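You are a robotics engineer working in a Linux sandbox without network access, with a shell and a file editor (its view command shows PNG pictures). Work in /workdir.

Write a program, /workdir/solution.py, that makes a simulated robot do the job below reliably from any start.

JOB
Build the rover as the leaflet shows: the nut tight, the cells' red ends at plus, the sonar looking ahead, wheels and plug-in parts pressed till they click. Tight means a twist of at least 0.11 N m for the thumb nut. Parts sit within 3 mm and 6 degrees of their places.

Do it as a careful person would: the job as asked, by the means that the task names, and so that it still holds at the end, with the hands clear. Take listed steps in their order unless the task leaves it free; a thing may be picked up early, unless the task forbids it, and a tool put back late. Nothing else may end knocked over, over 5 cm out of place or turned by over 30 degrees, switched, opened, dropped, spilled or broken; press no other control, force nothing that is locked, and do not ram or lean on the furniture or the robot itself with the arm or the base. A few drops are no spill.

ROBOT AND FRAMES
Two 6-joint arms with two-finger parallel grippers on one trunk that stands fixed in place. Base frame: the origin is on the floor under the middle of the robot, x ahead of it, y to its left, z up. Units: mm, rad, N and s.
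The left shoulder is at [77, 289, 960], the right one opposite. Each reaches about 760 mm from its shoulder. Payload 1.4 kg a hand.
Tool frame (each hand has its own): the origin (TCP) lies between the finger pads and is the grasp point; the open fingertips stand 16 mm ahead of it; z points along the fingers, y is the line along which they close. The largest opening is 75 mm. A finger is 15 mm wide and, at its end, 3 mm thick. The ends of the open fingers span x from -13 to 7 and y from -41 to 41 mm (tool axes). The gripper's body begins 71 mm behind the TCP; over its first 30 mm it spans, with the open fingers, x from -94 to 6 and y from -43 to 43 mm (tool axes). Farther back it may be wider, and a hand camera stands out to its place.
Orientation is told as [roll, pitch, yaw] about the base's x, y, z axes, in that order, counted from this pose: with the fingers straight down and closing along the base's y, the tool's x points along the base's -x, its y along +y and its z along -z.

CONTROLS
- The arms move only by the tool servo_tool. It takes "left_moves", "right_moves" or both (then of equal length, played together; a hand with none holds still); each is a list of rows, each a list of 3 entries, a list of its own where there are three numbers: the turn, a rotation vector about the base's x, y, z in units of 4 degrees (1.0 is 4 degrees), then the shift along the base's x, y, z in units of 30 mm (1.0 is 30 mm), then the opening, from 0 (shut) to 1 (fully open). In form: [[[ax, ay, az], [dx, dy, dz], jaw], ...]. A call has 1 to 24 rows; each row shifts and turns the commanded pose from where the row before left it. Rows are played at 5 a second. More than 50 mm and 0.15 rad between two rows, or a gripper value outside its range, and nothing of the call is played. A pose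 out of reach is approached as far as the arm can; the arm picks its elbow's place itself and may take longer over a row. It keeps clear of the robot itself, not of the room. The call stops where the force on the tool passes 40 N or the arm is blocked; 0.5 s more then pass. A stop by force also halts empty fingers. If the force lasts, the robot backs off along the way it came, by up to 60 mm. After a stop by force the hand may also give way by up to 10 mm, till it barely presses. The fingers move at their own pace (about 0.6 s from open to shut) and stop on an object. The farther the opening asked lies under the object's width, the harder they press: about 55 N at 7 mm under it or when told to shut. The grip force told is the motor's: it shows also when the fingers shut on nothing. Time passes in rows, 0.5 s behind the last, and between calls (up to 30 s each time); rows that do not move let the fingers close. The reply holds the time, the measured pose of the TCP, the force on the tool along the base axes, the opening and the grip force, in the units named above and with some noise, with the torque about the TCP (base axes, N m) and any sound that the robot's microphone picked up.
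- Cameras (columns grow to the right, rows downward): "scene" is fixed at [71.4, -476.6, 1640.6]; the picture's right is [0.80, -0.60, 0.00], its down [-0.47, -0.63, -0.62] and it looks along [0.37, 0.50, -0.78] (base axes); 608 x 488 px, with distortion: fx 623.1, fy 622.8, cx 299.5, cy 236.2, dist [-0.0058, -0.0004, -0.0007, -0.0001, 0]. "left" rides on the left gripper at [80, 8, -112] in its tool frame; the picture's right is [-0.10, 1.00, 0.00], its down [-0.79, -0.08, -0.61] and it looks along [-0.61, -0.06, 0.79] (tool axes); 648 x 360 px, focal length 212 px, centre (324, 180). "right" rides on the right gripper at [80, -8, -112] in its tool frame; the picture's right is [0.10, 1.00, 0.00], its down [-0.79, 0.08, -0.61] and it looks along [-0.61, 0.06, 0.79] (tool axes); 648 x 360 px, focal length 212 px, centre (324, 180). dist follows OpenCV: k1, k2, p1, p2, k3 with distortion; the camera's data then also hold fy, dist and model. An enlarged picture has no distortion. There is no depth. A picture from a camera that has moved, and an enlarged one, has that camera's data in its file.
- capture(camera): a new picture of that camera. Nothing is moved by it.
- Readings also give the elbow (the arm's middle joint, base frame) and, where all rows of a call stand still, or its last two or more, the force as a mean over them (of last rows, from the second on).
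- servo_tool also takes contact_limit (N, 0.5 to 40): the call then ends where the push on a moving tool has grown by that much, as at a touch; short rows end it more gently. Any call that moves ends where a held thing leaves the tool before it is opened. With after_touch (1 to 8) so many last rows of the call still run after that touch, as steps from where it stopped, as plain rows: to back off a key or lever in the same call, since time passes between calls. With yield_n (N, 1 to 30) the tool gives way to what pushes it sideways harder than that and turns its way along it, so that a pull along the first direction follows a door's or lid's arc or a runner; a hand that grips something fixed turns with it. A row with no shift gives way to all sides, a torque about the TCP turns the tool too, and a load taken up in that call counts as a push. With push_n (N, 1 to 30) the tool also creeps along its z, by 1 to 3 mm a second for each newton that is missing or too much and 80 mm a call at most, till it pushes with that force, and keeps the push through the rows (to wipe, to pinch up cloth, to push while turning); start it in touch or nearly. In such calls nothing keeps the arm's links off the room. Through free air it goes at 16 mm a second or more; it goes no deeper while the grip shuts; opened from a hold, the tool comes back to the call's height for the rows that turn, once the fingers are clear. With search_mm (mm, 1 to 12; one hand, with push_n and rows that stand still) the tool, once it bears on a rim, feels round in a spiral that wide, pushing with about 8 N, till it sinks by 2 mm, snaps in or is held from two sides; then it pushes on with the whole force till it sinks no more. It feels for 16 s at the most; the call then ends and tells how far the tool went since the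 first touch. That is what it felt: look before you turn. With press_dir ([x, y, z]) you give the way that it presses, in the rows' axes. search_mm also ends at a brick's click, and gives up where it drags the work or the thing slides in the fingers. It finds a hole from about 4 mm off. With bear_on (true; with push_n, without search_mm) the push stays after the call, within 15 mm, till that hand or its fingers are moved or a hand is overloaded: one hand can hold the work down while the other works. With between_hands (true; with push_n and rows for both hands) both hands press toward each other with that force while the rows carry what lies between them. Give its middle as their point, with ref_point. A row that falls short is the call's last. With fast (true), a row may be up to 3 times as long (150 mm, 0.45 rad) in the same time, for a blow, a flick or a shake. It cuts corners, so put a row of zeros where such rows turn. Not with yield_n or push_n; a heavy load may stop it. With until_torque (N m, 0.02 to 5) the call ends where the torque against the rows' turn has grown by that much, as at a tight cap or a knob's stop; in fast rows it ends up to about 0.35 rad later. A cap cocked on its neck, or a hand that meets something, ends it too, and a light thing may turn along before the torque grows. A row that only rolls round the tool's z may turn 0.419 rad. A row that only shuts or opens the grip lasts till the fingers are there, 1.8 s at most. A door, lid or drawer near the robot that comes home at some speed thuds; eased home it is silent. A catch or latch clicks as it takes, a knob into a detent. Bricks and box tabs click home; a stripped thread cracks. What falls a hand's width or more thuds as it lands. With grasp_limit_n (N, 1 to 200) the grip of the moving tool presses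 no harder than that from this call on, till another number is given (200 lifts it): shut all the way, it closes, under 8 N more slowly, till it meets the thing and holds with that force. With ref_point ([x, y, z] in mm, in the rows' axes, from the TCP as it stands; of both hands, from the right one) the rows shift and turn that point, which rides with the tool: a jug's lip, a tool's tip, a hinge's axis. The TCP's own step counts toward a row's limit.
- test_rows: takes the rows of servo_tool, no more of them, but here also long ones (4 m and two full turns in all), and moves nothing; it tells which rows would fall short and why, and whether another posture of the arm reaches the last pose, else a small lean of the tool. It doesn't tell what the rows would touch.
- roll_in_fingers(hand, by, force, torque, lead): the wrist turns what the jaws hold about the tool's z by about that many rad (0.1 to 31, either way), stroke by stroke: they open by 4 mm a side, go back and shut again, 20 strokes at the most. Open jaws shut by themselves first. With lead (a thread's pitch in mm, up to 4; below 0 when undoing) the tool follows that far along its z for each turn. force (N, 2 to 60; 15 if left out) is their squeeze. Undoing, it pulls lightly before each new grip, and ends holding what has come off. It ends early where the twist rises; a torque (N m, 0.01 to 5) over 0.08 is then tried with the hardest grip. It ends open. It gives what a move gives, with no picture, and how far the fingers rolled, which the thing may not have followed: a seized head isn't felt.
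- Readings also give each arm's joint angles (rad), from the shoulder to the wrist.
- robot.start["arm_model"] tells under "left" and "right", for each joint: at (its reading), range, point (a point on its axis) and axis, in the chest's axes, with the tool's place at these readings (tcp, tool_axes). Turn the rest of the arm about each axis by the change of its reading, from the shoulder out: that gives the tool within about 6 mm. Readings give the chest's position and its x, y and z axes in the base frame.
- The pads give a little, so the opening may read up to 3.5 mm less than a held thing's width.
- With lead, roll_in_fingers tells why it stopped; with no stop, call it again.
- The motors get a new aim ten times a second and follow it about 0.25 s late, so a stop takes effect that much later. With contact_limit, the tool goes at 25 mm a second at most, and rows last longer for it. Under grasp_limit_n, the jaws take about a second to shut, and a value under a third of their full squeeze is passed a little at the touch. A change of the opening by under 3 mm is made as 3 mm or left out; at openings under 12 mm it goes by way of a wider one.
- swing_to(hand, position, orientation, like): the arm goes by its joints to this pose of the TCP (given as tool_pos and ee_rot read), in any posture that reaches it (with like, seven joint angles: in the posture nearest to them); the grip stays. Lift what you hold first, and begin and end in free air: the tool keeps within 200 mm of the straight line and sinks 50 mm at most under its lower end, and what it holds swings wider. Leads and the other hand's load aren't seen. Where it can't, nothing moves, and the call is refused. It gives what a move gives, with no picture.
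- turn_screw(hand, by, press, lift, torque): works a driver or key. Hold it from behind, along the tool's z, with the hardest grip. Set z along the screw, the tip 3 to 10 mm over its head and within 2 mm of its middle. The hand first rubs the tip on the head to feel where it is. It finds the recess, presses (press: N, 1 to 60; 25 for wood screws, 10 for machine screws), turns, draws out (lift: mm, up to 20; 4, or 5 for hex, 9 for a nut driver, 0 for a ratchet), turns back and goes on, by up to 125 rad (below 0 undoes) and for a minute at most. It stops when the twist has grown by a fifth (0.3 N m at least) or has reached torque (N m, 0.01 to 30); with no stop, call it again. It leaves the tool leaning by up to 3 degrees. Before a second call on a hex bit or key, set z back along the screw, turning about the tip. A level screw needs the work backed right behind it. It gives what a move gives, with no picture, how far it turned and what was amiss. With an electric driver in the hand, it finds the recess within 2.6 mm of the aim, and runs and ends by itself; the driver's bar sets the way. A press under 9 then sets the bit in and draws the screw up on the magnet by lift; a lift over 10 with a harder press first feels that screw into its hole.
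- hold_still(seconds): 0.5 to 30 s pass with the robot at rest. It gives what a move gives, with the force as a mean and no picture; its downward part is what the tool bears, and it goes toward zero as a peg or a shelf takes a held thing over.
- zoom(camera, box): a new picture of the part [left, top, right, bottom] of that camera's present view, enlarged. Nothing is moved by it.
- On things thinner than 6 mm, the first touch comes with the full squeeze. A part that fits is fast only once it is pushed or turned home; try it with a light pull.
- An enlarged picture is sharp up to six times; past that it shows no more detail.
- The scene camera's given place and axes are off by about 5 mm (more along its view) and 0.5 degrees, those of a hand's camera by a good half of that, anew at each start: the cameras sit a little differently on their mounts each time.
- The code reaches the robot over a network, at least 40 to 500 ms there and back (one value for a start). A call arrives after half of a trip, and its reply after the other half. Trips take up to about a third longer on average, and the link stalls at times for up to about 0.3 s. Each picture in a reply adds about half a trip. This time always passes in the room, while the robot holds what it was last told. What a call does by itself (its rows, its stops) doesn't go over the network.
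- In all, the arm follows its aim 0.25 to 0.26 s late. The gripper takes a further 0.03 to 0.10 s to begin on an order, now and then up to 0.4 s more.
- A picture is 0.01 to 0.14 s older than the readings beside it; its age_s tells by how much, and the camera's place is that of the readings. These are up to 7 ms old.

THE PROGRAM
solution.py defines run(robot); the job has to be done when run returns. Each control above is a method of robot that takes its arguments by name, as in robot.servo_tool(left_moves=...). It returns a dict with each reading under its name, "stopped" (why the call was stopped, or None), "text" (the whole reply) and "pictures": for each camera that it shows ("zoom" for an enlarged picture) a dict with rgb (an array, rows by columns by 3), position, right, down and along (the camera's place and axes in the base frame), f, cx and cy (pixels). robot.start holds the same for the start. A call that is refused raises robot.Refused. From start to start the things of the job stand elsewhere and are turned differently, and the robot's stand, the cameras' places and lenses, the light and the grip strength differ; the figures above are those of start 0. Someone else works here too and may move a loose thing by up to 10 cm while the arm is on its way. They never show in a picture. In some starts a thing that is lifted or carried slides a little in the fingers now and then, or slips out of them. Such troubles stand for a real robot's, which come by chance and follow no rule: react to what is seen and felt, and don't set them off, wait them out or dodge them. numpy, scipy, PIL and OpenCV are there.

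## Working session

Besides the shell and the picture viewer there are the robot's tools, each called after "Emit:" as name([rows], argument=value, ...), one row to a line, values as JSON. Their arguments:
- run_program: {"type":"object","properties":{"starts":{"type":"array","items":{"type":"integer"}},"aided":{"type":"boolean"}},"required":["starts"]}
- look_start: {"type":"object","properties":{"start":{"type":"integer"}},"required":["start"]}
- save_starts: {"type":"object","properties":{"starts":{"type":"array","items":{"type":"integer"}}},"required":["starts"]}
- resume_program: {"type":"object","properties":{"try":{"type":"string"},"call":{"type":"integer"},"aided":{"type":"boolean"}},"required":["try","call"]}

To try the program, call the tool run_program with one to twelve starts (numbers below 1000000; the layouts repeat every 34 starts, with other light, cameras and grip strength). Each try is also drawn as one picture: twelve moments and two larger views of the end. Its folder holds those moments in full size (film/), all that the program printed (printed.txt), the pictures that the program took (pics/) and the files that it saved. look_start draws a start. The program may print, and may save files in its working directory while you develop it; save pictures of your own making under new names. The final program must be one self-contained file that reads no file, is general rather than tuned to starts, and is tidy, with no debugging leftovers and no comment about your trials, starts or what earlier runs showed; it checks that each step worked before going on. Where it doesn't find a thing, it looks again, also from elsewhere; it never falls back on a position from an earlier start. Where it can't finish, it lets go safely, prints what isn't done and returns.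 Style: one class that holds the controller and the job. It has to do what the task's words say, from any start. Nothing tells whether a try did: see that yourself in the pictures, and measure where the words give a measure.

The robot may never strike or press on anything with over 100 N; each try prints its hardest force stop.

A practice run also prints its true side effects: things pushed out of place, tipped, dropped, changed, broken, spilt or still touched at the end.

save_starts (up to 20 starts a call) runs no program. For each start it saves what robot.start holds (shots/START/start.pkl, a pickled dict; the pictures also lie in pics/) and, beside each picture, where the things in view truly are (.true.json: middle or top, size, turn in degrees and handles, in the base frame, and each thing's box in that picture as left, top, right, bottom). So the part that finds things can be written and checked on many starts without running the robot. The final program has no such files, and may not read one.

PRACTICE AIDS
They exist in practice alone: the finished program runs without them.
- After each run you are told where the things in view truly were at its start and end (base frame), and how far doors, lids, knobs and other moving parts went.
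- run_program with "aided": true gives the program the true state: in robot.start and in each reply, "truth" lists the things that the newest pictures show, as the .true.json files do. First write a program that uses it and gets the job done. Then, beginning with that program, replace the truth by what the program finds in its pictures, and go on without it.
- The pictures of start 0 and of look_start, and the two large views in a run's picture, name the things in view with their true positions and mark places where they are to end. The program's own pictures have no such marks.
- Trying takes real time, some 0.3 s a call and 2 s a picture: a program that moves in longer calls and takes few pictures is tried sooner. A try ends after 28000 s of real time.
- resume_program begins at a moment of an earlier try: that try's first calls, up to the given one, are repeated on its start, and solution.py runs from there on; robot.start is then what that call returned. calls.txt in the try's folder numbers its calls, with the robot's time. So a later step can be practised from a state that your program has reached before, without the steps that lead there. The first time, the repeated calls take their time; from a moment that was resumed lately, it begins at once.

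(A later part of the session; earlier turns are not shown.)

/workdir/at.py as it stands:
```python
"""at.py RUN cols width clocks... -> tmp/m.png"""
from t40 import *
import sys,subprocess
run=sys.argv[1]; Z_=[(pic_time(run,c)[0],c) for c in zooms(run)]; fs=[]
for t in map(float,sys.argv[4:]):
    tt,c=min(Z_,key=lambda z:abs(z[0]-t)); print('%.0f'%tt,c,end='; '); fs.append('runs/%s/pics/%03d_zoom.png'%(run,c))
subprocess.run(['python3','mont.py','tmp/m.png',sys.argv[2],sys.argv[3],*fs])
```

```bash
cd /workdir && cat src/k_job.py && cat lg.sh && ls runs/071_start28 | head -30
```

```text
    # ------------------------------------------------------------ the job

    def tell_ends(self, part):
        """Find the top of a line sensor by its label, and that of the sonar by how high its eyes sit."""
        axes, twin = part.pose[:3, :3], frame(axes=turn(Y, 180))
        arm = self.look_from(part.pose[:3, 3], 140, 400, lambda ways: np.minimum(np.abs(ways @ axes[:, 2]), 0.8)
                             - (part.kind is SONAR) * 0.6 * ways @ axes[:, 1])
        pic = self.photo(arm, part.pose[:3, 3], 70)
        if not self.see_part(pic, part, 4, 8):
            part.pose = part.pose @ twin
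            if not self.see_part(pic, part, 4, 8):
                self.lose(part, "is not where it was")
        local = inverse(pic.pose) @ part.pose
        if part.kind is SENSOR:
            end, steps = np.sign(inverse(local)[2, 3]), np.linspace(-4, 4, 9)
            face = carry(local, [[(x, y, 13 * end) for x in steps] for y in steps])
            dark, bright = np.percentile(colours_at(pic.rgb, pixels(pic, face)).mean(axis=-1), (15, 90))
            marks, part.ends_told = (end * (bright - 1.5 * dark - 10), 0), True
        else:
            marks = [fit(pic, SONAR.shape, pose, self.scenery(pic, part), None, spread(0.5, 1), (1.0, 0.7)).metal
                     for pose in (local, local @ twin)]
            part.ends_told = abs(axes[2, 2]) > 0.7
        self.tell("ends", part, pic, marks)
        if marks[1] > marks[0]:
            part.pose = part.pose @ twin

    def mount_part(self, part):
        """Bring a part to a free seat of its kind, by way of as many new grips as it needs."""
        seats = self.free_seats(part.kind)
        if part.kind is WHEEL:
            seats = [seat @ frame(axes=turn(X, degrees)) for seat in seats for degrees in (0, -15, 15)]
        slides = 0
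        for _ in range(9):
            if part.kind in (SENSOR, SONAR) and not part.ends_told:
                self.tell_ends(part)
            if not (move := self.plan(part, seats)):
                if (slides := slides + 1) > 3 or part.floor != 0:
                    self.lose(part, "cannot be taken as it was seen to lie")
                self.draw_near(part)
                continue
            self.tell("plan", part, move)
            self.take(part, move)
            if move.seating:
                return self.seat(part, move)
            self.put_down(part, move)
        raise Setback(f"the {part.kind.name} cannot be brought to its seat")

    def search(self):
        """Look for the missing parts from many places, beginning where the last one was lost."""
        middle = self.chassis[:3, 3]
        near = middle if self.lost_at is None else np.r_[self.lost_at[:2], self.table()]
        places = [np.array([x, y, self.table()]) for x in (340, 480, 620) for y in range(-450, 451, 180)]
        for place in [near, middle] * 2 + sorted(places, key=lambda place: np.linalg.norm(place - near)):
            if place is near:
                self.gather_seated(near)
            if not self.missing():
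                break
            slant = Z + 0.5 * unit(self.random.normal(size=3))
            arm = self.look_from(place, 240, 520, lambda ways: ways @ slant)
            self.scan(arm, self.lost_at is not None)
            if self.missing() and self.lost_at is not None and np.linalg.norm(place - middle) < 130:
                self.gather_strays(arm)
        self.chart()
        if self.missing():
            self.lost_at = near
            raise Setback(f"a {self.missing()[0].name} is nowhere to be seen")

    def recover(self):
        """After a setback: get the hands free and clear, and see where the chassis is."""
        self.relax(*self.arms)
        for arm in self.arms:
            if arm.load and (arm.load.seat is not None or self.width(arm) < arm.load.width - 4):
                if arm.load.seat is None:
                    self.check_load(arm)
                self.let_go(arm, arm.load.width + 8)
            elif self.tool(arm)[2, 3] < self.table() + 70:
                if not arm.load and self.width(arm) > arm.opening + 5:
                    self.grip(arm, self.width(arm) + 9)
                try:
                    self.lift(arm, 45)
                except Cramped:
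                    self.free(arm)
        for arm in self.arms:
            if arm.load:
                self.set_aside(arm)
        try:
            self.sight_chassis(self.look_down(self.chassis[:3, 3]), self.chassis[:3, 3], 8, 3, 220)
        except Setback:
            self.find_chassis()

    def get_ready(self):
        """Find the chassis, learn how each arm errs, and survey the table."""
        for arm in self.arms:
            self.swing(arm, self.motors(arm))
        self.find_chassis()
        for arm in self.arms:
            self.overlook(arm, 420, self.chassis[1, 3] + np.sign(arm.root[1]) * 200)
            if not (self.learn_mount(arm) and self.calibrate(arm)):
                raise Setback(f"the {arm.side} camera does not show the chassis well")
        self.survey()
        self.ready = True

    def next_step(self):
        """What is to be done next in the leaflet's order, as words and a call; None once the rover is built."""
        if not self.ready:
            return "find the parts", self.get_ready
        if self.missing():
            return f"find the {self.missing()[0].name}", self.search
        if self.awkwardness(self.chassis[None])[0] > self.bearable:
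            return "bring the chassis within reach", self.station
        for kind in LEAFLET_ORDER:
            parts = [part for part in self.parts if part.kind is kind]
            proud = [part for part in parts if part.seat is not None and not part.fast]
            loose = [part for part in parts if part.seat is None]
            if proud and kind not in (NUT, WHEEL):
                return f"press the {kind.name} home", functools.partial(self.press_home, proud[0])
            if loose:
                return f"mount the {kind.name}", functools.partial(self.mount_part, min(loose, key=lambda part: part.pose[0, 3]))
            if proud and kind is NUT:
                return "tighten the thumb nut", functools.partial(self.tighten, proud[0])
            if proud:
                return "press the wheels home", functools.partial(self.squeeze_wheels, parts)
        return None

    def build(self):
        """Work through the leaflet. After a setback the step is tried anew, with the chassis put right if it fails again."""
        setbacks, patience, shaken = collections.Counter(), 36, False
        while step := self.next_step():
            words, call = step
            self.heard, self.tries = "", setbacks[words]
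            held_fast = [part for part in self.parts if part.fast and part.kind.push]
            if self.tries > 6 or not patience:
                break
            try:
                if shaken and self.ready:
                    self.recover()
                else:
                    self.tell("step", words)
                    call()
                    del setbacks[words]
                shaken = False
            except Setback as setback:
                print(f"Setback ({words}): {setback}.")
                self.tell("setback", setback)
                setbacks[words], patience, shaken = self.tries + 1, patience - 1, True
                if self.tries % 2:
                    self.bearable = -1.0
            for part in held_fast if "pop" in self.heard else ():
                part.fast = False
        self.retire()
        print(f"Not done: {step[0]}, and what follows that in the leaflet." if step else "The rover is built.")

    def retire(self):
        """Let go of what is held, and draw both arms back."""
        for arm in self.arms:
            for action in (self.set_aside,) * bool(arm.load) + (lambda arm: self.route(arm, arm.home, 2),):
                with contextlib.suppress(Setback):
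                    action(arm)
#!/bin/bash
# lg.sh RUN from to : condensed log
awk -v a=${2:-0} -v b=${3:-99999} '($1=="CK" && $3>=a && $3<=b) || ($1!="CK" && $1>=a && $1<=b)' /workdir/runs/$1*/log.txt | grep -v " load \| trim \| floor " | awk '/ miss /{m=$0;n++;next} {if(m!=""){print m" (x"n")";m="";n=0} print}' | sed 's/  */ /g; s/\[ /[/g' | cut -c1-130
calls.txt
ck_0_0.0.pkl
ck_1019_1724.0.pkl
ck_1023_1737.2.pkl
ck_1026_1741.6.pkl
ck_102_126.3.pkl
ck_1054_1800.4.pkl
ck_139_185.6.pkl
ck_171_238.4.pkl
ck_202_281.5.pkl
ck_258_357.5.pkl
ck_489_800.2.pkl
ck_543_868.0.pkl
ck_607_954.5.pkl
ck_651_1041.2.pkl
ck_683_1090.5.pkl
ck_702_1121.4.pkl
ck_709_1130.2.pkl
ck_741_1180.4.pkl
ck_764_1214.5.pkl
ck_769_1220.1.pkl
ck_848_1366.4.pkl
ck_874_1420.5.pkl
ck_87_101.6.pkl
ck_899_1472.7.pkl
ck_903_1486.7.pkl
ck_906_1490.3.pkl
ck_932_1544.2.pkl
ck_958_1596.5.pkl
ck_962_1610.0.pkl
```

```bash
cd /workdir && ./lg.sh 071_start28 1175 1480; cat src/j_steps.py | sed -n 195,233p
```

```text
1175.3 heard snap
1175.3 bear 12 11 [9]
1175.3 SWAY 12
CK 741 1180 mount the controller
1180.4 plan controller right SEAT [0. 0.] 28.0
1191.4 part controller 0.93 613 [-1.6 -1.5 -0.7 -0. -0.1 -0.4] sw 0.02
1196.7 part controller 0.89 609 [-0.1 0.1 0.4 0.1 -0. 0. ] sw -0.04
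1198.8 grip 28.0 27.1 [-0.3 0. 0.5 -0. 0.2 -0. ]
1205.2 halted stopped in row 14 (right hand): the held thing left the tool; the commanded pose is now the measured one [array([-1.
1207.4 setback stopped in row 14 (right hand): the held thing left the tool; the commanded pose is now the measured one
1207.4 recover
1209.3 setback the controller slipped out of the fingers
1209.3 recover
CK 764 1214 find the controller
1220.1 clue controller 0.83 [351. -266. 750.] [0. -0. -1.]
CK 769 1220 bring the chassis within reach
1220.1 station [370.08 -132.29] -91.01903210786902 []
CK 769 1220 mount the controller
1220.1 plan controller right [339. -415.] [51. 39.] 44.0
1238.7 part controller 0.80 560 [-0.2 -0.4 0.7 0.1 0.2 -0. ] sw -0.09
1244.1 part controller 0.75 410 [0.1 -0.1 0.1 -0.1 -0. 0. ] sw -0.04
1246.3 grip 44.0 43.1 [-0.6 0. 0.2 0. -0.1 -0. ]
1248.7 slid 0.72 [0. -0.2 -2.5 0.2 0.3 0. ] (np.float64(0.31), np.float64(0.93))
1266.8 part controller 0.92 410 [-0.3 -0. 0.4 -0. -0. -0.1] sw -0.01
1266.8 plan controller right [339. -323.] [51. 39.] 44.0
1273.9 part controller 0.64 605 [0.3 -0.4 0.2 0.2 -0. -0.6] sw -0.07
1280.1 part controller 0.71 480 [-0.8 0.3 0.3 -0.4 0. 0.5] sw -0.02
1282.2 grip 44.0 43.1 [-0.6 0. 0.1 -0. -0.4 -0. ]
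1301.4 part controller 0.95 480 [-0.9 -1.5 0.2 -0. 0. -0.1] sw -0.03
1301.4 plan controller right SEAT [6. 6.] 28.0
1307.5 part controller 0.92 613 [0.6 -0.4 0. -0.1 -0. 0.1] sw -0.04
1312.4 part controller 0.95 556 [0.5 0.2 0.2 -0. -0.1 -0. ] sw -0.03
1314.5 grip 28.0 27.1 [-1.2 0. 1.2 0. -0.2 0. ]
1331.1 miss [0.1 -0.3 -4.8 -1. -3.8 0.2] (x4)
1331.1 force [-1.9 -0.7 6.2] [368.25 -131.34]
1337.4 bear 13 13 [12]
1340.5 bear 17 17 [15]
1343.7 bear 21 21 [19]
1346.9 bear 25 25 [21]
1350.0 bear 29 29 [25]
1353.8 bear 33 31 [27]
1357.5 bear 34 31 [26]
1361.3 bear 34 31 [27]
1366.4 inspect controller 0.88 564 [0.8 -0.4 0.2 0.4 -1. -0. ] loose [1.6 -0.3 1.6] sw 0.08 d 181
CK 848 1366 press the controller home
1370.3 inspect controller 0.87 557 [-0.3 -0.3 0.6 0.9 0.7 -0. ] loose [-0.5 -0.4 1.1] sw 0.14 d 196
1385.1 bear 13 13 [12]
1388.2 bear 17 17 [16]
1391.4 bear 21 21 [20]
1394.6 bear 25 25 [24]
1397.7 bear 29 29 [27]
1400.9 bear 33 33 [31]
1404.4 bear 37 37 [32]
1407.8 bear 38 38 [35]
1411.2 bear 38 38 [32]
1414.9 inspect controller 0.81 535 [0.2 -0.2 -0.6 0.7 -0.1 -0. ] loose [0.3 -0.3 -0.5] sw 0.02 d 195
1414.9 setback the controller needs a harder push
1414.9 recover
CK 874 1420 bring the chassis within reach
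1420.5 station [368.54 -131.26] -90.43520987371538 []
CK 874 1420 press the controller home
1424.3 inspect controller 0.90 559 [0.7 -0.4 -0. 0.5 -0.7 -0.4] loose [1.6 -0.4 1.3] sw 0.09 d 178
1436.3 bear 13 13 [12]
1439.5 bear 17 17 [16]
1442.7 bear 21 21 [19]
1445.8 bear 25 25 [24]
1449.0 bear 29 29 [28]
1452.1 bear 33 33 [30]
1455.7 bear 37 37 [32]
1459.2 bear 41 41 [35]
1462.6 bear 41 41 [37]
1466.3 inspect controller 0.81 527 [0.3 -0.2 -0.6 0.5 -0.2 0. ] loose [0.4 -0.3 -0.3] sw 0.01 d 197
1466.3 setback the controller does not go home
1466.3 recover
CK 899 1473 bring the chassis within reach
1472.7 station [367.79 -131.81] -90.57387577321383 []
CK 899 1473 mount the controller
1472.7 setback the controller cannot be taken as it was seen to lie
1472.7 recover
            for wheel in wheels:
                wheel.has_clicked, wheel.stiff = fast or clicks() > 0, wheel.stiff or (self.tries > 0 and hardest < 37)
        for arm in self.arms:
            arm.opening = 58.0
        self.send([(arm, []) for arm in self.arms], 4)
        self.together([self.straight(arm, shifted(self.tool(arm), 25 * way + 10 * Z), 6) for arm, way in zip(self.arms, outward)])
        for arm in self.arms:
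            self.lift(arm, 50)
        if parted >= 7:
            self.recover()
            wheel = min(wheels, key=lambda wheel: self.see_seated(self.view_seat(wheel, 0), wheel).score)
            self.unseat(wheel, self.pose_of(wheel) @ frame(parted * X, turn(Z, 180 * ("pop" not in self.heard))), "has come off")
        if not fast:
            raise Setback("a wheel is not pressed home")
        self.see_wheels(wheels)
        for wheel in wheels:
            wheel.fast = True

    def press_home(self, part):
        """Press a part that stands proud of its seat with the fingertips."""
        self.inspect(part)
        top = self.pose_of(part)[:3, 3] + part.kind.size[2] / 2 * Z
        arm, tool = self.fingertips_on(part, top, 41 if part.stiff else 1.35 * part.kind.push)
        tool = inverse(self.chassis) @ tool
        self.travel(arm, solve(arm, shifted(self.chassis @ tool, 30 * Z))[0], 3)
        self.sight_chassis(arm, top)
        self.settle(arm, shifted(self.chassis @ tool, (4 + max(0, part.proud)) * Z), 1, 2)
        self.sweep(arm, SHOULDER, 9, -Z)
        self.press(arm, top, part.kind, 41 if part.stiff else min(38, 2 * part.kind.push))
        self.relax(arm)
        self.lift(arm, 45)
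        if not self.clicked():
            self.inspect(part, self.sight_chassis(arm, top))
            if part.kind.push and not part.has_clicked and not part.stiff:
                part.stiff, self.bearable = True, -1.0
                raise Setback(f"the {part.kind.name} needs a harder push")
            if part.proud > 1.5 or (part.kind.push and not part.has_clicked):
                self.unseat(part, shifted(self.pose_of(part), 2 * Z), "does not go home")
        part.fast = part.has_clicked = True
```

```bash
cd /workdir && cat src/i_handle.py
```

```text
    # ------------------------------------------------------------ taking and putting

    def see_part(self, pic, part, mm, degrees):
        """Look for a part that lies within so many mm and degrees of where it was last seen, or failing that nearby."""
        flat, others = part.floor is not None, self.scenery(pic, part)

        def sought(floor, mm, degrees):
            guess = laid_flat(part.kind, part.pose, self.table() + floor) if flat else part.pose
            seen = self.match(pic, part.kind.shape, guess, others, (mm, mm, 0.8 if flat else 3),
                              (0.5, 0.5, degrees) if flat else degrees, seek=2.5 * mm,
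                              turns=10 * np.arange(-(degrees // 8), degrees // 8 + 1))
            seen.floor = floor
            return seen

        seen = sought(part.floor, mm, degrees)
        by_board = flat and grown(self.board.astype(np.uint8), 30)[cells_of(part.pose[:3, 3])]
        for floor in dict.fromkeys([part.floor] + [0.0, BOARD] * bool(by_board)):
            if seen.score < 0.7 and (moved := sought(floor, 12, 24)).score > max(seen.score + 0.12, part.kind.likeness):
                seen = moved
        self.tell("part", part, pic, seen, part.pose)
        if seen.score > 0.75 * part.kind.likeness:
            part.pose, part.floor = seen.pose, seen.floor
        return seen.score > 0.75 * part.kind.likeness

    def see_load(self, pic):
        """Find how the part sits between the fingers: as it was taken, unless a slide fits clearly better.

        The picture tells little of a shift along the line of sight, so a slide is taken to be mostly downward.
        Edges behind the part can feign a slide; its skin then still looks as it did. It has none before it is lifted.
        """
        part, across = pic.arm.load, pic.tool[:3, 1]
        pose = pic.tool @ part.taken

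        def sought(way, mm, degrees):
            side = unit(np.cross(across, way))
            return self.match(pic, part.kind.shape, pose, self.scenery(pic, part), mm, (1, degrees, 1),
                              np.c_[side, across, np.cross(side, across)], seek=2 * max(mm))

        seen = sought(pose[:3, 3] - pic.pose[:3, 3], (0.8, 0.4, 0.25), 2)
        leeway = ((1.3, 0.4, 4), 10) if part.skin else ((1.3, 0.4, 0.3), 3)
        if seen.mark < 0.8 and (slid := sought(Z, *leeway)).mark > max(seen.mark + 0.12, part.kind.likeness):
            self.tell("slid", round(slid.score, 2), np.round(gap(pose, slid.pose) * (1, 1, 1, 57, 57, 57), 1), part.skin and (round(agreement(pic, pose, *part.skin), 2), round(agreement(pic, slid.pose, *part.skin), 2)))
            if not part.skin or agreement(pic, pose, *part.skin) < agreement(pic, slid.pose, *part.skin):
                seen, part.taken = slid, inverse(pic.tool) @ slid.pose
        self.tell("load", part, pic, seen)
        part.held = inverse(pic.tool) @ seen.pose if seen.score > 0.8 * part.kind.likeness else part.taken

    def eye_load(self, arm):
        self.check_load(arm)
        part = arm.load
        pic = self.photo(arm, carry(self.tool(arm), part.held[:3, 3]), 50 + part.kind.size.max())
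        self.see_load(pic)
        local = inverse(pic.pose) @ pic.tool @ part.held
        rays = unit(carry(local, self.random.uniform(-0.42, 0.42, (1500, 3)) * part.kind.size))
        depth, hidden = (cast([thing], np.zeros(3), rays)[0] for thing in ((part.kind.shape, local), self.scenery(pic)[0]))
        points = (rays.T * depth).T[depth < hidden]
        part.taken, part.skin = part.held, (carry(inverse(local), points), colours_at(pic.rgb, pixels(pic, points[None])))

    def take(self, part, move):
        arm, hold, kind = move.arm, move.hold, part.kind
        part.pose, arm.opening = frame(part.pose[:3, 3], move.start[:3, :3]), min(FULL_OPENING, hold.width + 12)

        def above(mm):
            return shifted(part.pose @ hold.pose, mm * Z)

        self.travel(arm, solve(arm, above(30))[0], 3)
        if not self.see_part(self.photo(arm, part.pose[:3, 3], 90), part, 4, 8):
            self.lose(part, "is not where it was")
        if np.greater(apart(part.pose, move.start), (14, 15)).any():
            raise Setback(f"the {kind.name} has been moved")
        self.settle(arm, above(kind.depth + 4 + (kind.shape.corners @ upward(part.pose)).max()), 2.5, 6)
        self.settle(arm, above(0))
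        if self.see_part(self.photo(arm, part.pose[:3, 3], 70), part, 1.5, 2):
            self.settle(arm, above(0))
        held = inverse(self.tool(arm)) @ part.pose
        across = held[:3, :3] @ hold.pose[:3, 1]
        part.taken = part.held = nudged(held, np.r_[-held[1, 3] * Y, np.cross(across, Y)])
        self.grip(arm, 0, grasp_limit_n=200)
        self.tell("grip", part, hold.width, self.width(arm), gap(inverse(hold.pose), part.held))
        if not -4.5 < self.width(arm) - hold.width < 1.5:
            self.let_go(arm, hold.width + 12)
            self.lose(part, "was missed by the fingers")
        arm.load, part.width, part.skin = part, self.width(arm), None
        self.eye_load(arm)
        self.lift(arm, 40, 2)
        self.eye_load(arm)

    def let_go(self, arm, opening):
        self.grip(arm, opening)
        arm.load = None
        self.lift(arm, 45)

    def lose(self, part, how):
        self.parts.remove(part)
        self.lost_at = self.pose_of(part)[:3, 3]
        if part.kind is WHEEL:
            self.lost_wheel = self.pose_of(part)
        raise Setback(f"the {part.kind.name} {how}")

    def check_load(self, arm):
        if self.width(arm) < arm.load.width - 4:
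            part, arm.load = arm.load, None
            part.pose = self.tool(arm) @ part.held
            self.lose(part, "slipped out of the fingers")

    def put_down(self, part, move):
        arm = move.arm
        self.travel(arm, solve(arm, shifted(move.goal @ inverse(part.held), 25 * Z))[0], 3)
        self.eye_load(arm)
        goal = move.goal @ inverse(part.held)
        self.settle(arm, shifted(goal, 4 * Z), 3, 3)
        self.glide(arm, shifted(goal, -3 * Z), 2)
        self.push(arm, move.goal[:3, 3], [-Z, -2 * Z])
        self.relax(arm)
        part.pose, part.floor = move.goal, 0.0
        self.let_go(arm, part.width + 11)
        if not self.see_part(self.photo(arm, part.pose[:3, 3], 80), part, 3, 8):
            self.lose(part, "is not where it was put")

    def set_aside(self, arm):
        """Put a load down on the table much as it is held; from a little higher if the fingers reach too far under it."""
        part = arm.load
        obstacles, pose = self.obstacles(part), self.tool(arm) @ part.held
        poses, spot_costs = resting_poses(part.kind, upward(pose), self.free_spots(part, obstacles))
        for mm in (0, 3, 6, 10):
            goals = frame(mm * Z) @ poses.reshape(-1, 4, 4)
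            costs = spot_costs.ravel() + self.costs(arm, goals @ inverse(part.held), part.width + 8, obstacles)
            if np.isfinite(costs.min()):
                return self.put_down(part, SimpleNamespace(arm=arm, goal=goals[costs.argmin()]))
        raise Setback(f"there is no room to put the {part.kind.name} down")

    def draw_near(self, part):
        """Slide a part that cannot be taken where it lies to a handier place, under the tips of the shut fingers."""
        height = (part.kind.shape.corners @ upward(part.pose)).max() * Z
        arm, tool = self.fingertips_on(part, part.pose[:3, 3] + height, 8)
        self.travel(arm, solve(arm, shifted(tool, 25 * Z))[0], 3)
        if not self.see_part(self.photo(arm, part.pose[:3, 3], 90), part, 4, 8):
            self.lose(part, "is not where it was")
        top, ways = part.pose[:3, 3] + height, np.array([turn(Z, degrees)[0] for degrees in range(0, 360, 15)])
        lanes = top + np.linspace(20, 70, 6)[:, None, None] * ways
        crowding = grown(self.heights(part) - np.float32(self.table()), part.kind.size.max() / 2)[cells_of(lanes)]
        costs = (np.abs(np.linalg.norm((lanes[-1] - arm.root)[:, :2], axis=1) - 380) + 3 * np.minimum(crowding, 15).sum(axis=0)
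                 + 100 * ~self.bare[cells_of(lanes[-1])])
        way = 70 * ways[costs.argmin()]
        self.tell("slide", part.kind.name, arm.side, top.round(), way.round(), tool[:3, 2])
        self.settle(arm, shifted(tool, top - carry(tool, TIP) + 4 * Z), 2, 2)
        self.sweep(arm, SHOULDER, 7, -Z)
        commands = np.array(self.commands(arm, self.straight(arm, shifted(self.tool(arm), way), 5)))
        self.send([(arm, commands + self.pushing(arm, self.joints(arm), top, -4 * Z))], 2)
        self.relax(arm)
        self.lift(arm, 30, 2)
        part.pose = shifted(part.pose, way)
        if not self.see_part(self.photo(arm, part.pose[:3, 3], 120), part, 8, 16):
            self.lose(part, "is not where it was slid")

    def sight_load(self, arm, seat):
        """By how much the load misses a pose in the chassis's frame."""
        self.check_load(arm)
        self.see_load(self.sight_chassis(arm, carry(self.chassis, seat[:3, 3]), span=110))
        miss = gap(seat, inverse(self.chassis) @ self.tool(arm) @ arm.load.held)
        self.tell("miss", arm.load, miss)
        return miss

    def line_up(self, arm, pose, ways, mm, along, **options):
        """Hold the load at a pose in the chassis's frame, by sight."""
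        def measure():
            return np.kron(np.eye(2), self.chassis[:3, :3]) @ self.sight_load(arm, pose)

        return self.trim(arm, measure, arm.load.held[:3, 3], ways, mm, along, **options)

    def approach(self, arm, pose, ways, mm, along):
        self.glide(arm, shifted(self.chassis @ pose @ inverse(arm.load.held), 3 * Z), 6, 1)
        return self.line_up(arm, pose, ways, mm, along)

    def lower_in(self, arm, mouth):
        """Line the load up over the mouth of its seat, let it down by the shoulder alone, and wiggle it in."""
        point = carry(self.chassis, mouth[:3, 3])
        down = self.arc(arm, SHOULDER, point, -Z)
        if self.approach(arm, shifted(mouth, -4 * down @ self.chassis[:3, :3]), [down], 0.6, 2.2):
            self.sweep(arm, SHOULDER, 9, -Z)
            circle = [2 * turn(Z, degrees)[0] - 3 * Z for degrees in range(0, 600, 60)]
            self.push(arm, point, [-1.5 * Z, -3 * Z, *circle, -4 * Z])

    def stand_wheel(self, arm):
        """Let the wheel stand free on the table, which is at its shaft's level, and take it again just as it stands."""
        wheel, level = arm.load, WHEEL.seats[0][2, 3]
        self.grip(arm, wheel.width + 5)
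        self.grip(arm, 0)
        self.check_load(arm)
        pic = self.sight_chassis(arm, carry(self.tool(arm), wheel.held[:3, 3]), span=110)
        guess = pic.tool @ wheel.held
        guess[2, 3] = self.chassis[2, 3] + level
        seen = self.match(pic, WHEEL.shape, guess, self.scenery(pic, wheel), (2, 2, 0.2), 2, seek=6)
        self.tell("stood", round(seen.score, 2), np.round(gap(pic.tool @ wheel.held, seen.pose) * (1, 1, 1, 57, 57, 57), 1))
        if seen.score > WHEEL.likeness:
            wheel.taken = wheel.held = inverse(pic.tool) @ seen.pose

    def slide_on(self, arm, seat):
        """Stand a wheel on the table before its shaft, line it up by the wrist, and sweep it on by the arm's first joint."""
        inward, axes = way_in(WHEEL, seat), self.chassis[:3, :3]
        mouth, side = shifted(seat, -WHEEL.travel * inward), np.cross(Z, inward)
        point = carry(self.chassis, mouth[:3, 3])
        down, across = self.arc(arm, SHOULDER, point, -Z), self.arc(arm, HEADING, point, axes @ inward)
        start, headway = shifted(mouth, 0.7 * inward + 0.1 * Z - 10 * across @ axes), across @ axes @ inward
        self.sight_load(arm, mouth)
        for aims in ((0, 0, 0.8, -0.8), (0, 0.6, -0.6, 1.3, -1.3)):
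            self.approach(arm, shifted(start, -4 * down @ axes), [down, across], 1.2, 2.5)
            self.sweep(arm, SHOULDER, self.sight_load(arm, mouth)[2] + 3, -Z)
            self.stand_wheel(arm)
            for aim in aims:
                self.line_up(arm, shifted(start, aim * side), [across], 0.3, 7, tries=6, wrist_only=True)
                miss = self.sight_load(arm, mouth)[:3]
                for _ in range(3):
                    if miss @ inward < -0.5:
                        self.sweep(arm, HEADING, 4 - miss @ inward / headway, across)
                    else:
                        wiggle = [1.5 * inward + np.cos(a) * side + (np.sin(a) - 0.4) * Z for a in range(10)]
                        self.push(arm, point, np.array([*wiggle, inward - 0.3 * Z]) @ axes.T)
                    miss = self.sight_load(arm, mouth)[:3]
                    if miss @ inward > 1.4:
                        self.glide(arm, shifted(self.tool(arm), (12.5 - miss @ inward) * axes @ inward), 2)
                        miss = self.sight_load(arm, mouth)[:3]
                    if miss @ inward > 1.4 or (miss @ inward > -1 and abs(miss @ side) > 1.8):
                        break
                self.tell("force", self.force(arm), self.chassis[:2, 3])
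                if miss @ inward > WHEEL.bite and np.linalg.norm(np.cross(miss, inward)) < 2.5:
                    return
                self.relax(arm)
                self.sweep(arm, HEADING, 9 + max(0, miss @ inward) / headway, -across)
        raise Setback("the wheel does not go on")

    def enter(self, arm, seat):
        """Bring the load into the mouth of its seat. Where it lands beside that, draw back and aim anew.

        Later aims differ mostly along the line of sight, in which the part's place in the fingers is least sure.
        """
        kind, drift, level = arm.load.kind, np.zeros(3), X + Y
        mouth = shifted(seat, kind.travel * Z)
        self.sight_load(arm, mouth)
        sight = unit((mouth[:3, 3] - (inverse(self.chassis) @ self.tool(arm) @ self.mount(arm))[:3, 3]) * level)
        for mm in (0, 0, 0.9, -0.9, 1.6, -1.6, 0.5, -0.5):
            self.lower_in(arm, shifted(mouth, mm * sight + drift))
            miss = self.sight_load(arm, mouth)[:3]
            self.tell("force", self.force(arm), self.chassis[:2, 3])
            if self.clicked() or (-miss[2] > kind.bite and np.linalg.norm(miss[:2]) < 2.5):
                return
            drift = (0.5 * drift - 0.3 * np.clip(miss - mm * sight, -2, 2) + self.random.normal(0, 0.25, 3)) * level
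            self.relax(arm)
            self.glide(arm, shifted(self.tool(arm), 8 * Z), 4, 0)
        raise Setback(f"the {kind.name} does not go in")

    def push(self, arm, point, forces):
        """Add forces to the push at a point, one for each row."""
        self.send([(arm, self.command(arm) + self.pushing(arm, self.joints(arm), point, np.array(forces)))], 1)

    def bear(self, pushes, start, peak):
        """Raise the force of each push from start to a peak, and ease it off to one that can be kept up; gives that.

        At the peak the hands sway, so that a part which is jammed against a wall of its seat comes free.
        """
        end = min(peak, *(push.lasting for push in pushes))
        rise, fall = np.linspace(start, peak, int(abs(peak - start) / 4) + 2)[1:], np.linspace(peak, end, 4)[1:] if end < peak else []
        forces, sways = np.r_[rise, [peak] * len(SWAYS), fall], np.pad(SWAYS, ((len(rise), len(fall)), (0, 0)))
        self.send([(push.arm, push.base + np.clip(forces[:, None] * (push.per_newton + sways @ push.sway), -LEADS, LEADS))
                   for push in pushes])
        self.tell("bear", peak, end, [round(np.linalg.norm(self.force(push.arm))) for push in pushes])
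        return end

    def bear_till(self, done, pushes, least, most):
        """Push harder step by step till it is done, within what the arms can give; gives the hardest push."""
        force, hardest, most = 4, 0, min(most, *(push.most for push in pushes))
        with contextlib.suppress(Cramped):
            for peak in (*range(least, most, 4), most, most):
                if not done():
                    force, hardest = self.bear(pushes, force, peak), peak
        return hardest

    def loaded(self, arm, point, way):
        """What it takes for a hand to push at a point, and to sway.

        Pushing down, it sways sideways and twists. Pushing along the level, it rocks as the mirror image of the other hand.
        """
        angles = self.joints(arm)
        most, lasting = self.strength(arm, angles, point, way)
        sways = np.eye(6)[[0, 1, 5]] if way[2] < -0.5 else np.pad(60 * np.array([np.cross(Z, way), way[1] * Z]), ((0, 1), (3, 0)))
        return SimpleNamespace(arm=arm, base=self.motors(arm), per_newton=self.pushing(arm, angles, point, way), most=most,
                               lasting=lasting, sway=sways @ jacobian(arm, angles, point) / STIFFNESS)

    def press(self, arm, point, kind, most):
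        """Push a part down at a point; one that clicks, till it does so, with no more than so many newtons."""
        self.push(arm, point, [-2 * Z, -4 * Z])
        if kind.push:
            self.bear_till(self.clicked, [self.loaded(arm, point, -Z)], kind.push // 2, most)

    def relax(self, *arms):
        """Take the push off the hands, leaving them where they are."""
        self.send([(arm, np.linspace(self.command(arm), self.motors(arm), 7)[1:]) for arm in arms], 1)

    def seat(self, part, move):
        """Put the load in its seat, and press it home unless it is one that takes both hands."""
        arm, kind = move.arm, part.kind
        seat = inverse(move.chassis) @ move.goal
        inward = way_in(kind, seat)
        above = shifted(seat, 14 * Z - (kind.travel + 5) * inward + (kind is WHEEL) * (16 * Z - 4 * inward))
        self.travel(arm, solve(arm, self.chassis @ above @ inverse(part.held))[0], 3)
        (self.slide_on if kind is WHEEL else self.enter)(arm, seat)
        home, part.seat = self.chassis @ seat, min(kind.seats, key=lambda listed: apart(listed, seat)[0])
        if kind not in (NUT, WHEEL):
            self.glide(arm, shifted(home @ inverse(part.held), -2 * Z), 3, 1)
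            self.press(arm, home[:3, 3], kind, min(34, 2 * kind.push))
        self.relax(arm)
        self.let_go(arm, part.width + 8)
        self.loosen_chassis(1, 0.5)
        part.fast = part.has_clicked = self.clicked() and kind.push > 0
        if not part.fast:
            self.inspect(part, self.sight_chassis(arm, home[:3, 3]))
            part.fast = kind in (MOTOR, CLAMP) and part.proud < 1.5

    def see_seated(self, pic, part):
        """Look for a part in its seat, and note how far it stands proud of that."""
        kind, inward = part.kind, way_in(part.kind, part.seat)
        proud = 0 if part.fast else 4 if kind in (NUT, WHEEL) else 2
        seen = self.match(pic, kind.shape, self.chassis @ shifted(part.seat, -proud * inward), self.scenery(pic, part),
                          0.7 + (proud + 1) * np.abs(inward), 2.5, self.chassis[:3, :3], seek=3 + proud)
        miss = gap(part.seat, inverse(self.chassis) @ seen.pose)
        self.tell("inspect", part, pic, seen, miss)
        part.proud, seen.shown = -miss[:3] @ inward, seen.score > 0.8 * kind.likeness
        seen.seated = seen.shown and np.linalg.norm(np.cross(miss[:3], inward)) < 3.5 and -4 < part.proud < kind.travel - 1.5
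        return seen

    def inspect(self, part, pic=None):
        """Make sure that a part is in its seat, looking from up to three sides."""
        for pic in (pic, None, None):
            seen = self.see_seated(pic or self.view_seat(part), part)
            if seen.seated:
                return
        if not seen.shown:
            self.lose(part, "is not in its seat")
        self.unseat(part, seen.pose, "is beside its seat")

    def view_seat(self, part, slant=0.7):
        """A picture of a part's seat from above, slanting to some side."""
        place, best = self.pose_of(part)[:3, 3], Z + slant * unit(self.random.normal(size=3) * (1, 1, 0))
        return self.sight_chassis(self.look_from(place, 170, 350, lambda ways: ways @ best), place, 5, 2)

    def unseat(self, part, pose, how):
        part.pose, part.floor, part.seat, part.fast, part.has_clicked = pose, None, None, False, False
        raise Setback(f"the {part.kind.name} {how}")

    def tell(self, *args):
        pass
```

```bash
cd /workdir && python3 at.py 071_start28 4 420 1196.7 1220.1 1244.1 1312.4 1331.1 1366.4 1370.3 1414.9 && grep -n "CONTROLLER" src/c_models.py | cut -c1-260; grep -h "thud\|heard" runs/071_start28/log.txt | head -30
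```

```text
1199 810; 1220 827; 1246 837; 1312 881; 1331 895; 1366 910; 1372 913; 1422 936; 86:CONTROLLER = part_kind(
109:LEAFLET_ORDER = (MOTOR, CLAMP, NUT, WHEEL, CELL, CONTROLLER, RADIO, SENSOR, LAMP, SONAR)
110:SEARCH_ORDER = (CELL, WHEEL, MOTOR, CLAMP, CONTROLLER, RADIO, NUT, LAMP, SONAR, SENSOR)
1012.6 heard snap
1017.7 heard snap
1085.5 heard snap
1175.3 heard snap
```

View /workdir/tmp/m.png

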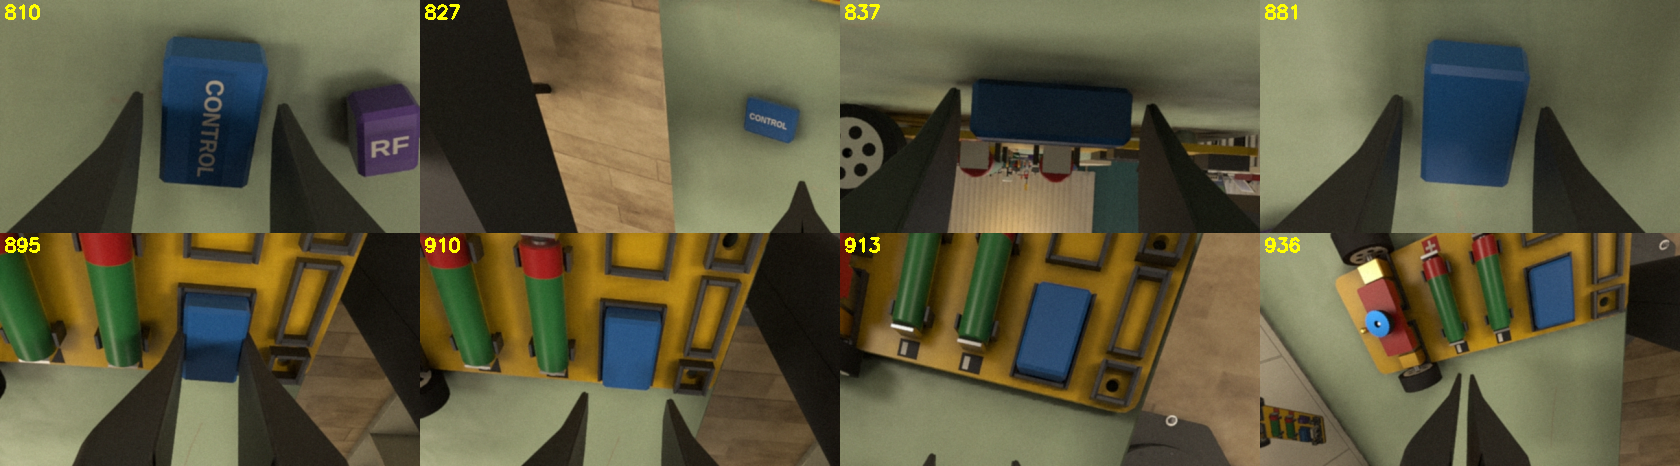

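```bash
cd /workdir && sed -n 30,143p src/c_models.py
```

```text
def socket(centre, width, length, height):
    return [wall(centre, axis, s * inner / 2, other + 6, height)
            for axis, inner, other in ((0, width, length), (1, length, width)) for s in (-1, 1)]


def spins(axis, count):
    return [turn(axis, 360 * k / count) for k in range(count)]


def part_kind(name, solids, size, paint, seats, alike, rests, rim=0.0, grips=(1,), table_grips=(0, 1, 2), depth=6.0,
              round_about=None, travel=None, bite=2.3, push=0, likeness=0.5, lean=25):
    """A kind of part, with z up when it is mounted and its origin in the middle of the box that the fingers take.

    alike are the turns that leave it the same, rests the axes that can be up when it lies on the table, and rim is
    how far its seat reaches up its sides. It is held along one of grips for mounting, else along one of table_grips,
    with the fingertips up to depth past its middle, and clicks home under a push of about so many newtons.
    """
    return SimpleNamespace(name=name, shape=shape(solids, 0.6), size=np.array(size, float), paint=paint, seats=seats,
                           alike=alike, rests=rests, rim=rim, grips=grips, table_grips=table_grips, depth=depth,
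                           round_about=round_about, travel=travel or rim, bite=bite, push=push, likeness=likeness, lean=lean)


CHASSIS = shape(chassis_solids())
WHEEL_FRAME = SimpleNamespace(bodies=[block((26, 52, 16))])
HALF_TURN = turn(Z, 180)

MOTOR = part_kind(
    "gear motor",
    [(block((24, 20, 20), (-7, 0, 0), 2), "steel"), (block((14, 20, 20), (12, 0, 0), 1), "gold"),
     (lathe([(3.8, 19), (3.8, 24.7)], axis=0, sides=16), "steel"),
     (lathe([(1.9, 24.7), (1.9, 35.5), (1, 37)], axis=0, sides=16), "steel")],
    (38, 20, 20), "gold", [frame((27, AXLE, 22)), frame((-27, AXLE, 22), HALF_TURN)], spins(X, 4), (Z, X),
    rim=5.5, table_grips=(1, 2), likeness=0.36)
CLAMP = part_kind(
    "motor clamp",
    [(plate(58, 27, 2.2, -2.65, 6.45), "red"), (lathe([(2.9, -2.7), (2.9, 6.5)], sides=16), "black")]
    + [(block((13.7, 3, 3.8), (x, y, -4.55)), "red") for x in (-20, 20) for y in (-12, 12)],
    (58, 27, 12.9), "red", [frame((0, AXLE, 34.65))], spins(Z, 2), (Z, Y, -Z, X), depth=3, travel=20, bite=5)
NUT = part_kind(
    "thumb nut",
    [(lathe([(9.8, -3), (9.8, 7)]), "sky"), (lathe([(6.3, -7), (6.3, -3)]), "sky"),
     (lathe([(2.6, -7.05), (2.6, 7.05)], sides=16), "black")],
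    (19.6, 19.6, 14), "sky", [frame((0, AXLE, 48.1))], spins(Z, 24), (Z, Y, -Z), table_grips=(0, 1), depth=3,
    round_about=2, travel=11, bite=4.2, lean=1)
WHEEL = part_kind(
    "wheel",
    [(lathe([(21.5, -7.9), (21.5, 7.9)], axis=0, sides=48), "black"),
     (lathe([(15.45, -8.2), (15.45, 8.2)], axis=0), "cream"), (lathe([(2.3, -8.25), (2.3, 8.25)], axis=0, sides=16), "black")],
    (16, 43, 43), "black", [frame((59.6, AXLE, 22)), frame((-59.6, AXLE, 22), HALF_TURN)],
    spins(X, 24), (Z, X, -X), round_about=0, travel=12, bite=3.2, push=28)
CELL = part_kind(
    "cell",
    [(lathe([(8.9, -32.5), (8.9, 19.6)], axis=0), "green"), (lathe([(8.9, 19.6), (8.9, 31.5)], axis=0), "red"),
     (lathe([(4, 31.5), (4, 32.5)], axis=0, sides=16), "steel")],
    (65, 18, 18), "green", [frame((0, y, 21)) for y in CELL_ROWS], spins(X, 24), (Z, X, -X), depth=5,
    round_about=0, travel=14, push=16)
CONTROLLER = part_kind(
    "controller", [(block((44, 28, 16), bevel=1.8), "blue")],
    (44, 28, 16), "blue", [frame((-20, MIDDLE, 20))], spins(Z, 2), (Z, Y, X, -Z), rim=5, grips=(0, 1), push=26)
RADIO = part_kind(
    "radio", [(block((18, 24, 16), bevel=1.8), "purple")],
    (18, 24, 16), "purple", [frame((31, MIDDLE, 20))], spins(Z, 2), (Z, Y, X, -Z), rim=5, grips=(0, 1), push=24)
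SENSOR = part_kind(
    "line sensor", [(block((14, 14, 26), bevel=1.8), "black")],
    (14, 14, 26), "black", [frame((x, FRONT, 25)) for x in (37, -37)], spins(Z, 4), (Y, Z, -Z), rim=7.5,
    depth=3, push=26)
LAMP = part_kind(
    "tail lamp",
    [(lathe([(7.8, -17.5), (7.8, -5.6)]), "black"),
     (lathe([(7.8, -5.6), (7.8, 10.3), (6.25, 14.15), (5.4, 15.6), (1, 17.5)]), "orange")],
    (15.6, 15.6, 35), "orange", [frame((0, PEG, 29.5))], spins(Z, 24), (Y, Z), depth=3, round_about=2, travel=11,
    bite=4.2, push=18)
SONAR = part_kind(
    "sonar",
    [(block((36, 12, 28), bevel=1.7), "cream")]
    + [(lathe(profile, (x, 0, 4.8), axis=1, sides=24), paint) for x in (-9, 9)
       for profile, paint in (([(6.7, -14.5), (7.4, -13.8), (7.4, -6)], "steel"), ([(5.8, -14.55), (5.8, -7)], "black"))],
    (36, 12, 28), "cream", [frame((0, FRONT, 26))], spins(Z, 1), (Y, Z, -Y, -Z, X, -X), rim=6, grips=(0,),
    table_grips=(0, 2), depth=1, push=26, likeness=0.43)
LEAFLET_ORDER = (MOTOR, CLAMP, NUT, WHEEL, CELL, CONTROLLER, RADIO, SENSOR, LAMP, SONAR)
SEARCH_ORDER = (CELL, WHEEL, MOTOR, CLAMP, CONTROLLER, RADIO, NUT, LAMP, SONAR, SENSOR)

# ---------------------------------------------------------------- the hand

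TIP = np.array([-0.5, 0, 15.6])
HAND_SPHERES = np.array([(-5, 0, 2, 20), (-20, 0, -32, 34), (-44, 0, -125, 36), (88, 0, -122, 24), (45, 0, -125, 20)]
                        + [(x, y, -80, 34) for x in (-17, -72) for y in (-25, 25)])


@functools.lru_cache(maxsize=32)
def finger_shape(opening):
    """The fingers as the hand's camera sees them, in the tool's frame."""
    solids = []
    for s in (-1, 1):
        cuts = [[(x, s * (opening / 2 + y), z) for x in (5.5, back) for y in (inner, outer)]
                for z, back, inner, outer in ((15.6, -6.6, 0.17, 2.9), (-11, -26.5, 0.17, 7.6), (-44, -75, 7.2, 21.3),
                                              (-52, -60, 7.2, 27))]
        solids += [(np.array(cuts[k] + cuts[k + 1]), paint) for k, paint in enumerate(("finger", "finger", "unsure"))]
    return shape(solids + [(block((104, opening + 60, 40), (-42, 0, -72)), "unsure")])


@functools.lru_cache(maxsize=64)
def hand_points(opening):
    """Points on the fingers' ends, and on the rest of the hand with its camera."""
    def section(z, count):
        back, outer = (np.interp(-z, (-15.6, 11, 44, 60), values) for values in ((-6.6, -26.5, -50, -94), (2.9, 7.6, 21, 26)))
        return [(x, s * (opening / 2 + y), z) for x in np.linspace(back, 5.5, count) for y in (0, outer) for s in (-1, 1)]
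    ends = [point for z in (15.6, 11, 6, 0, -7) for point in section(z, 4)]
    rest = [point for z, count in ((-18, 3), (-31, 4), (-44, 4), (-52, 5)) for point in section(z, count)]
    half = max(45, opening / 2 + 26)
    rest += [(x, y, z) for x in np.linspace(-95, 7, 7) for y in np.linspace(-half, half, 7) for z in (-61, -100)]
    rest += [(x, y, z) for x in (76, 100) for y in (-20, 0, 20) for z in (-108, -135)]
    rest += [(x, 0, -125) for x in (15, 35, 55)]
    return np.array(ends), np.array(rest)
```

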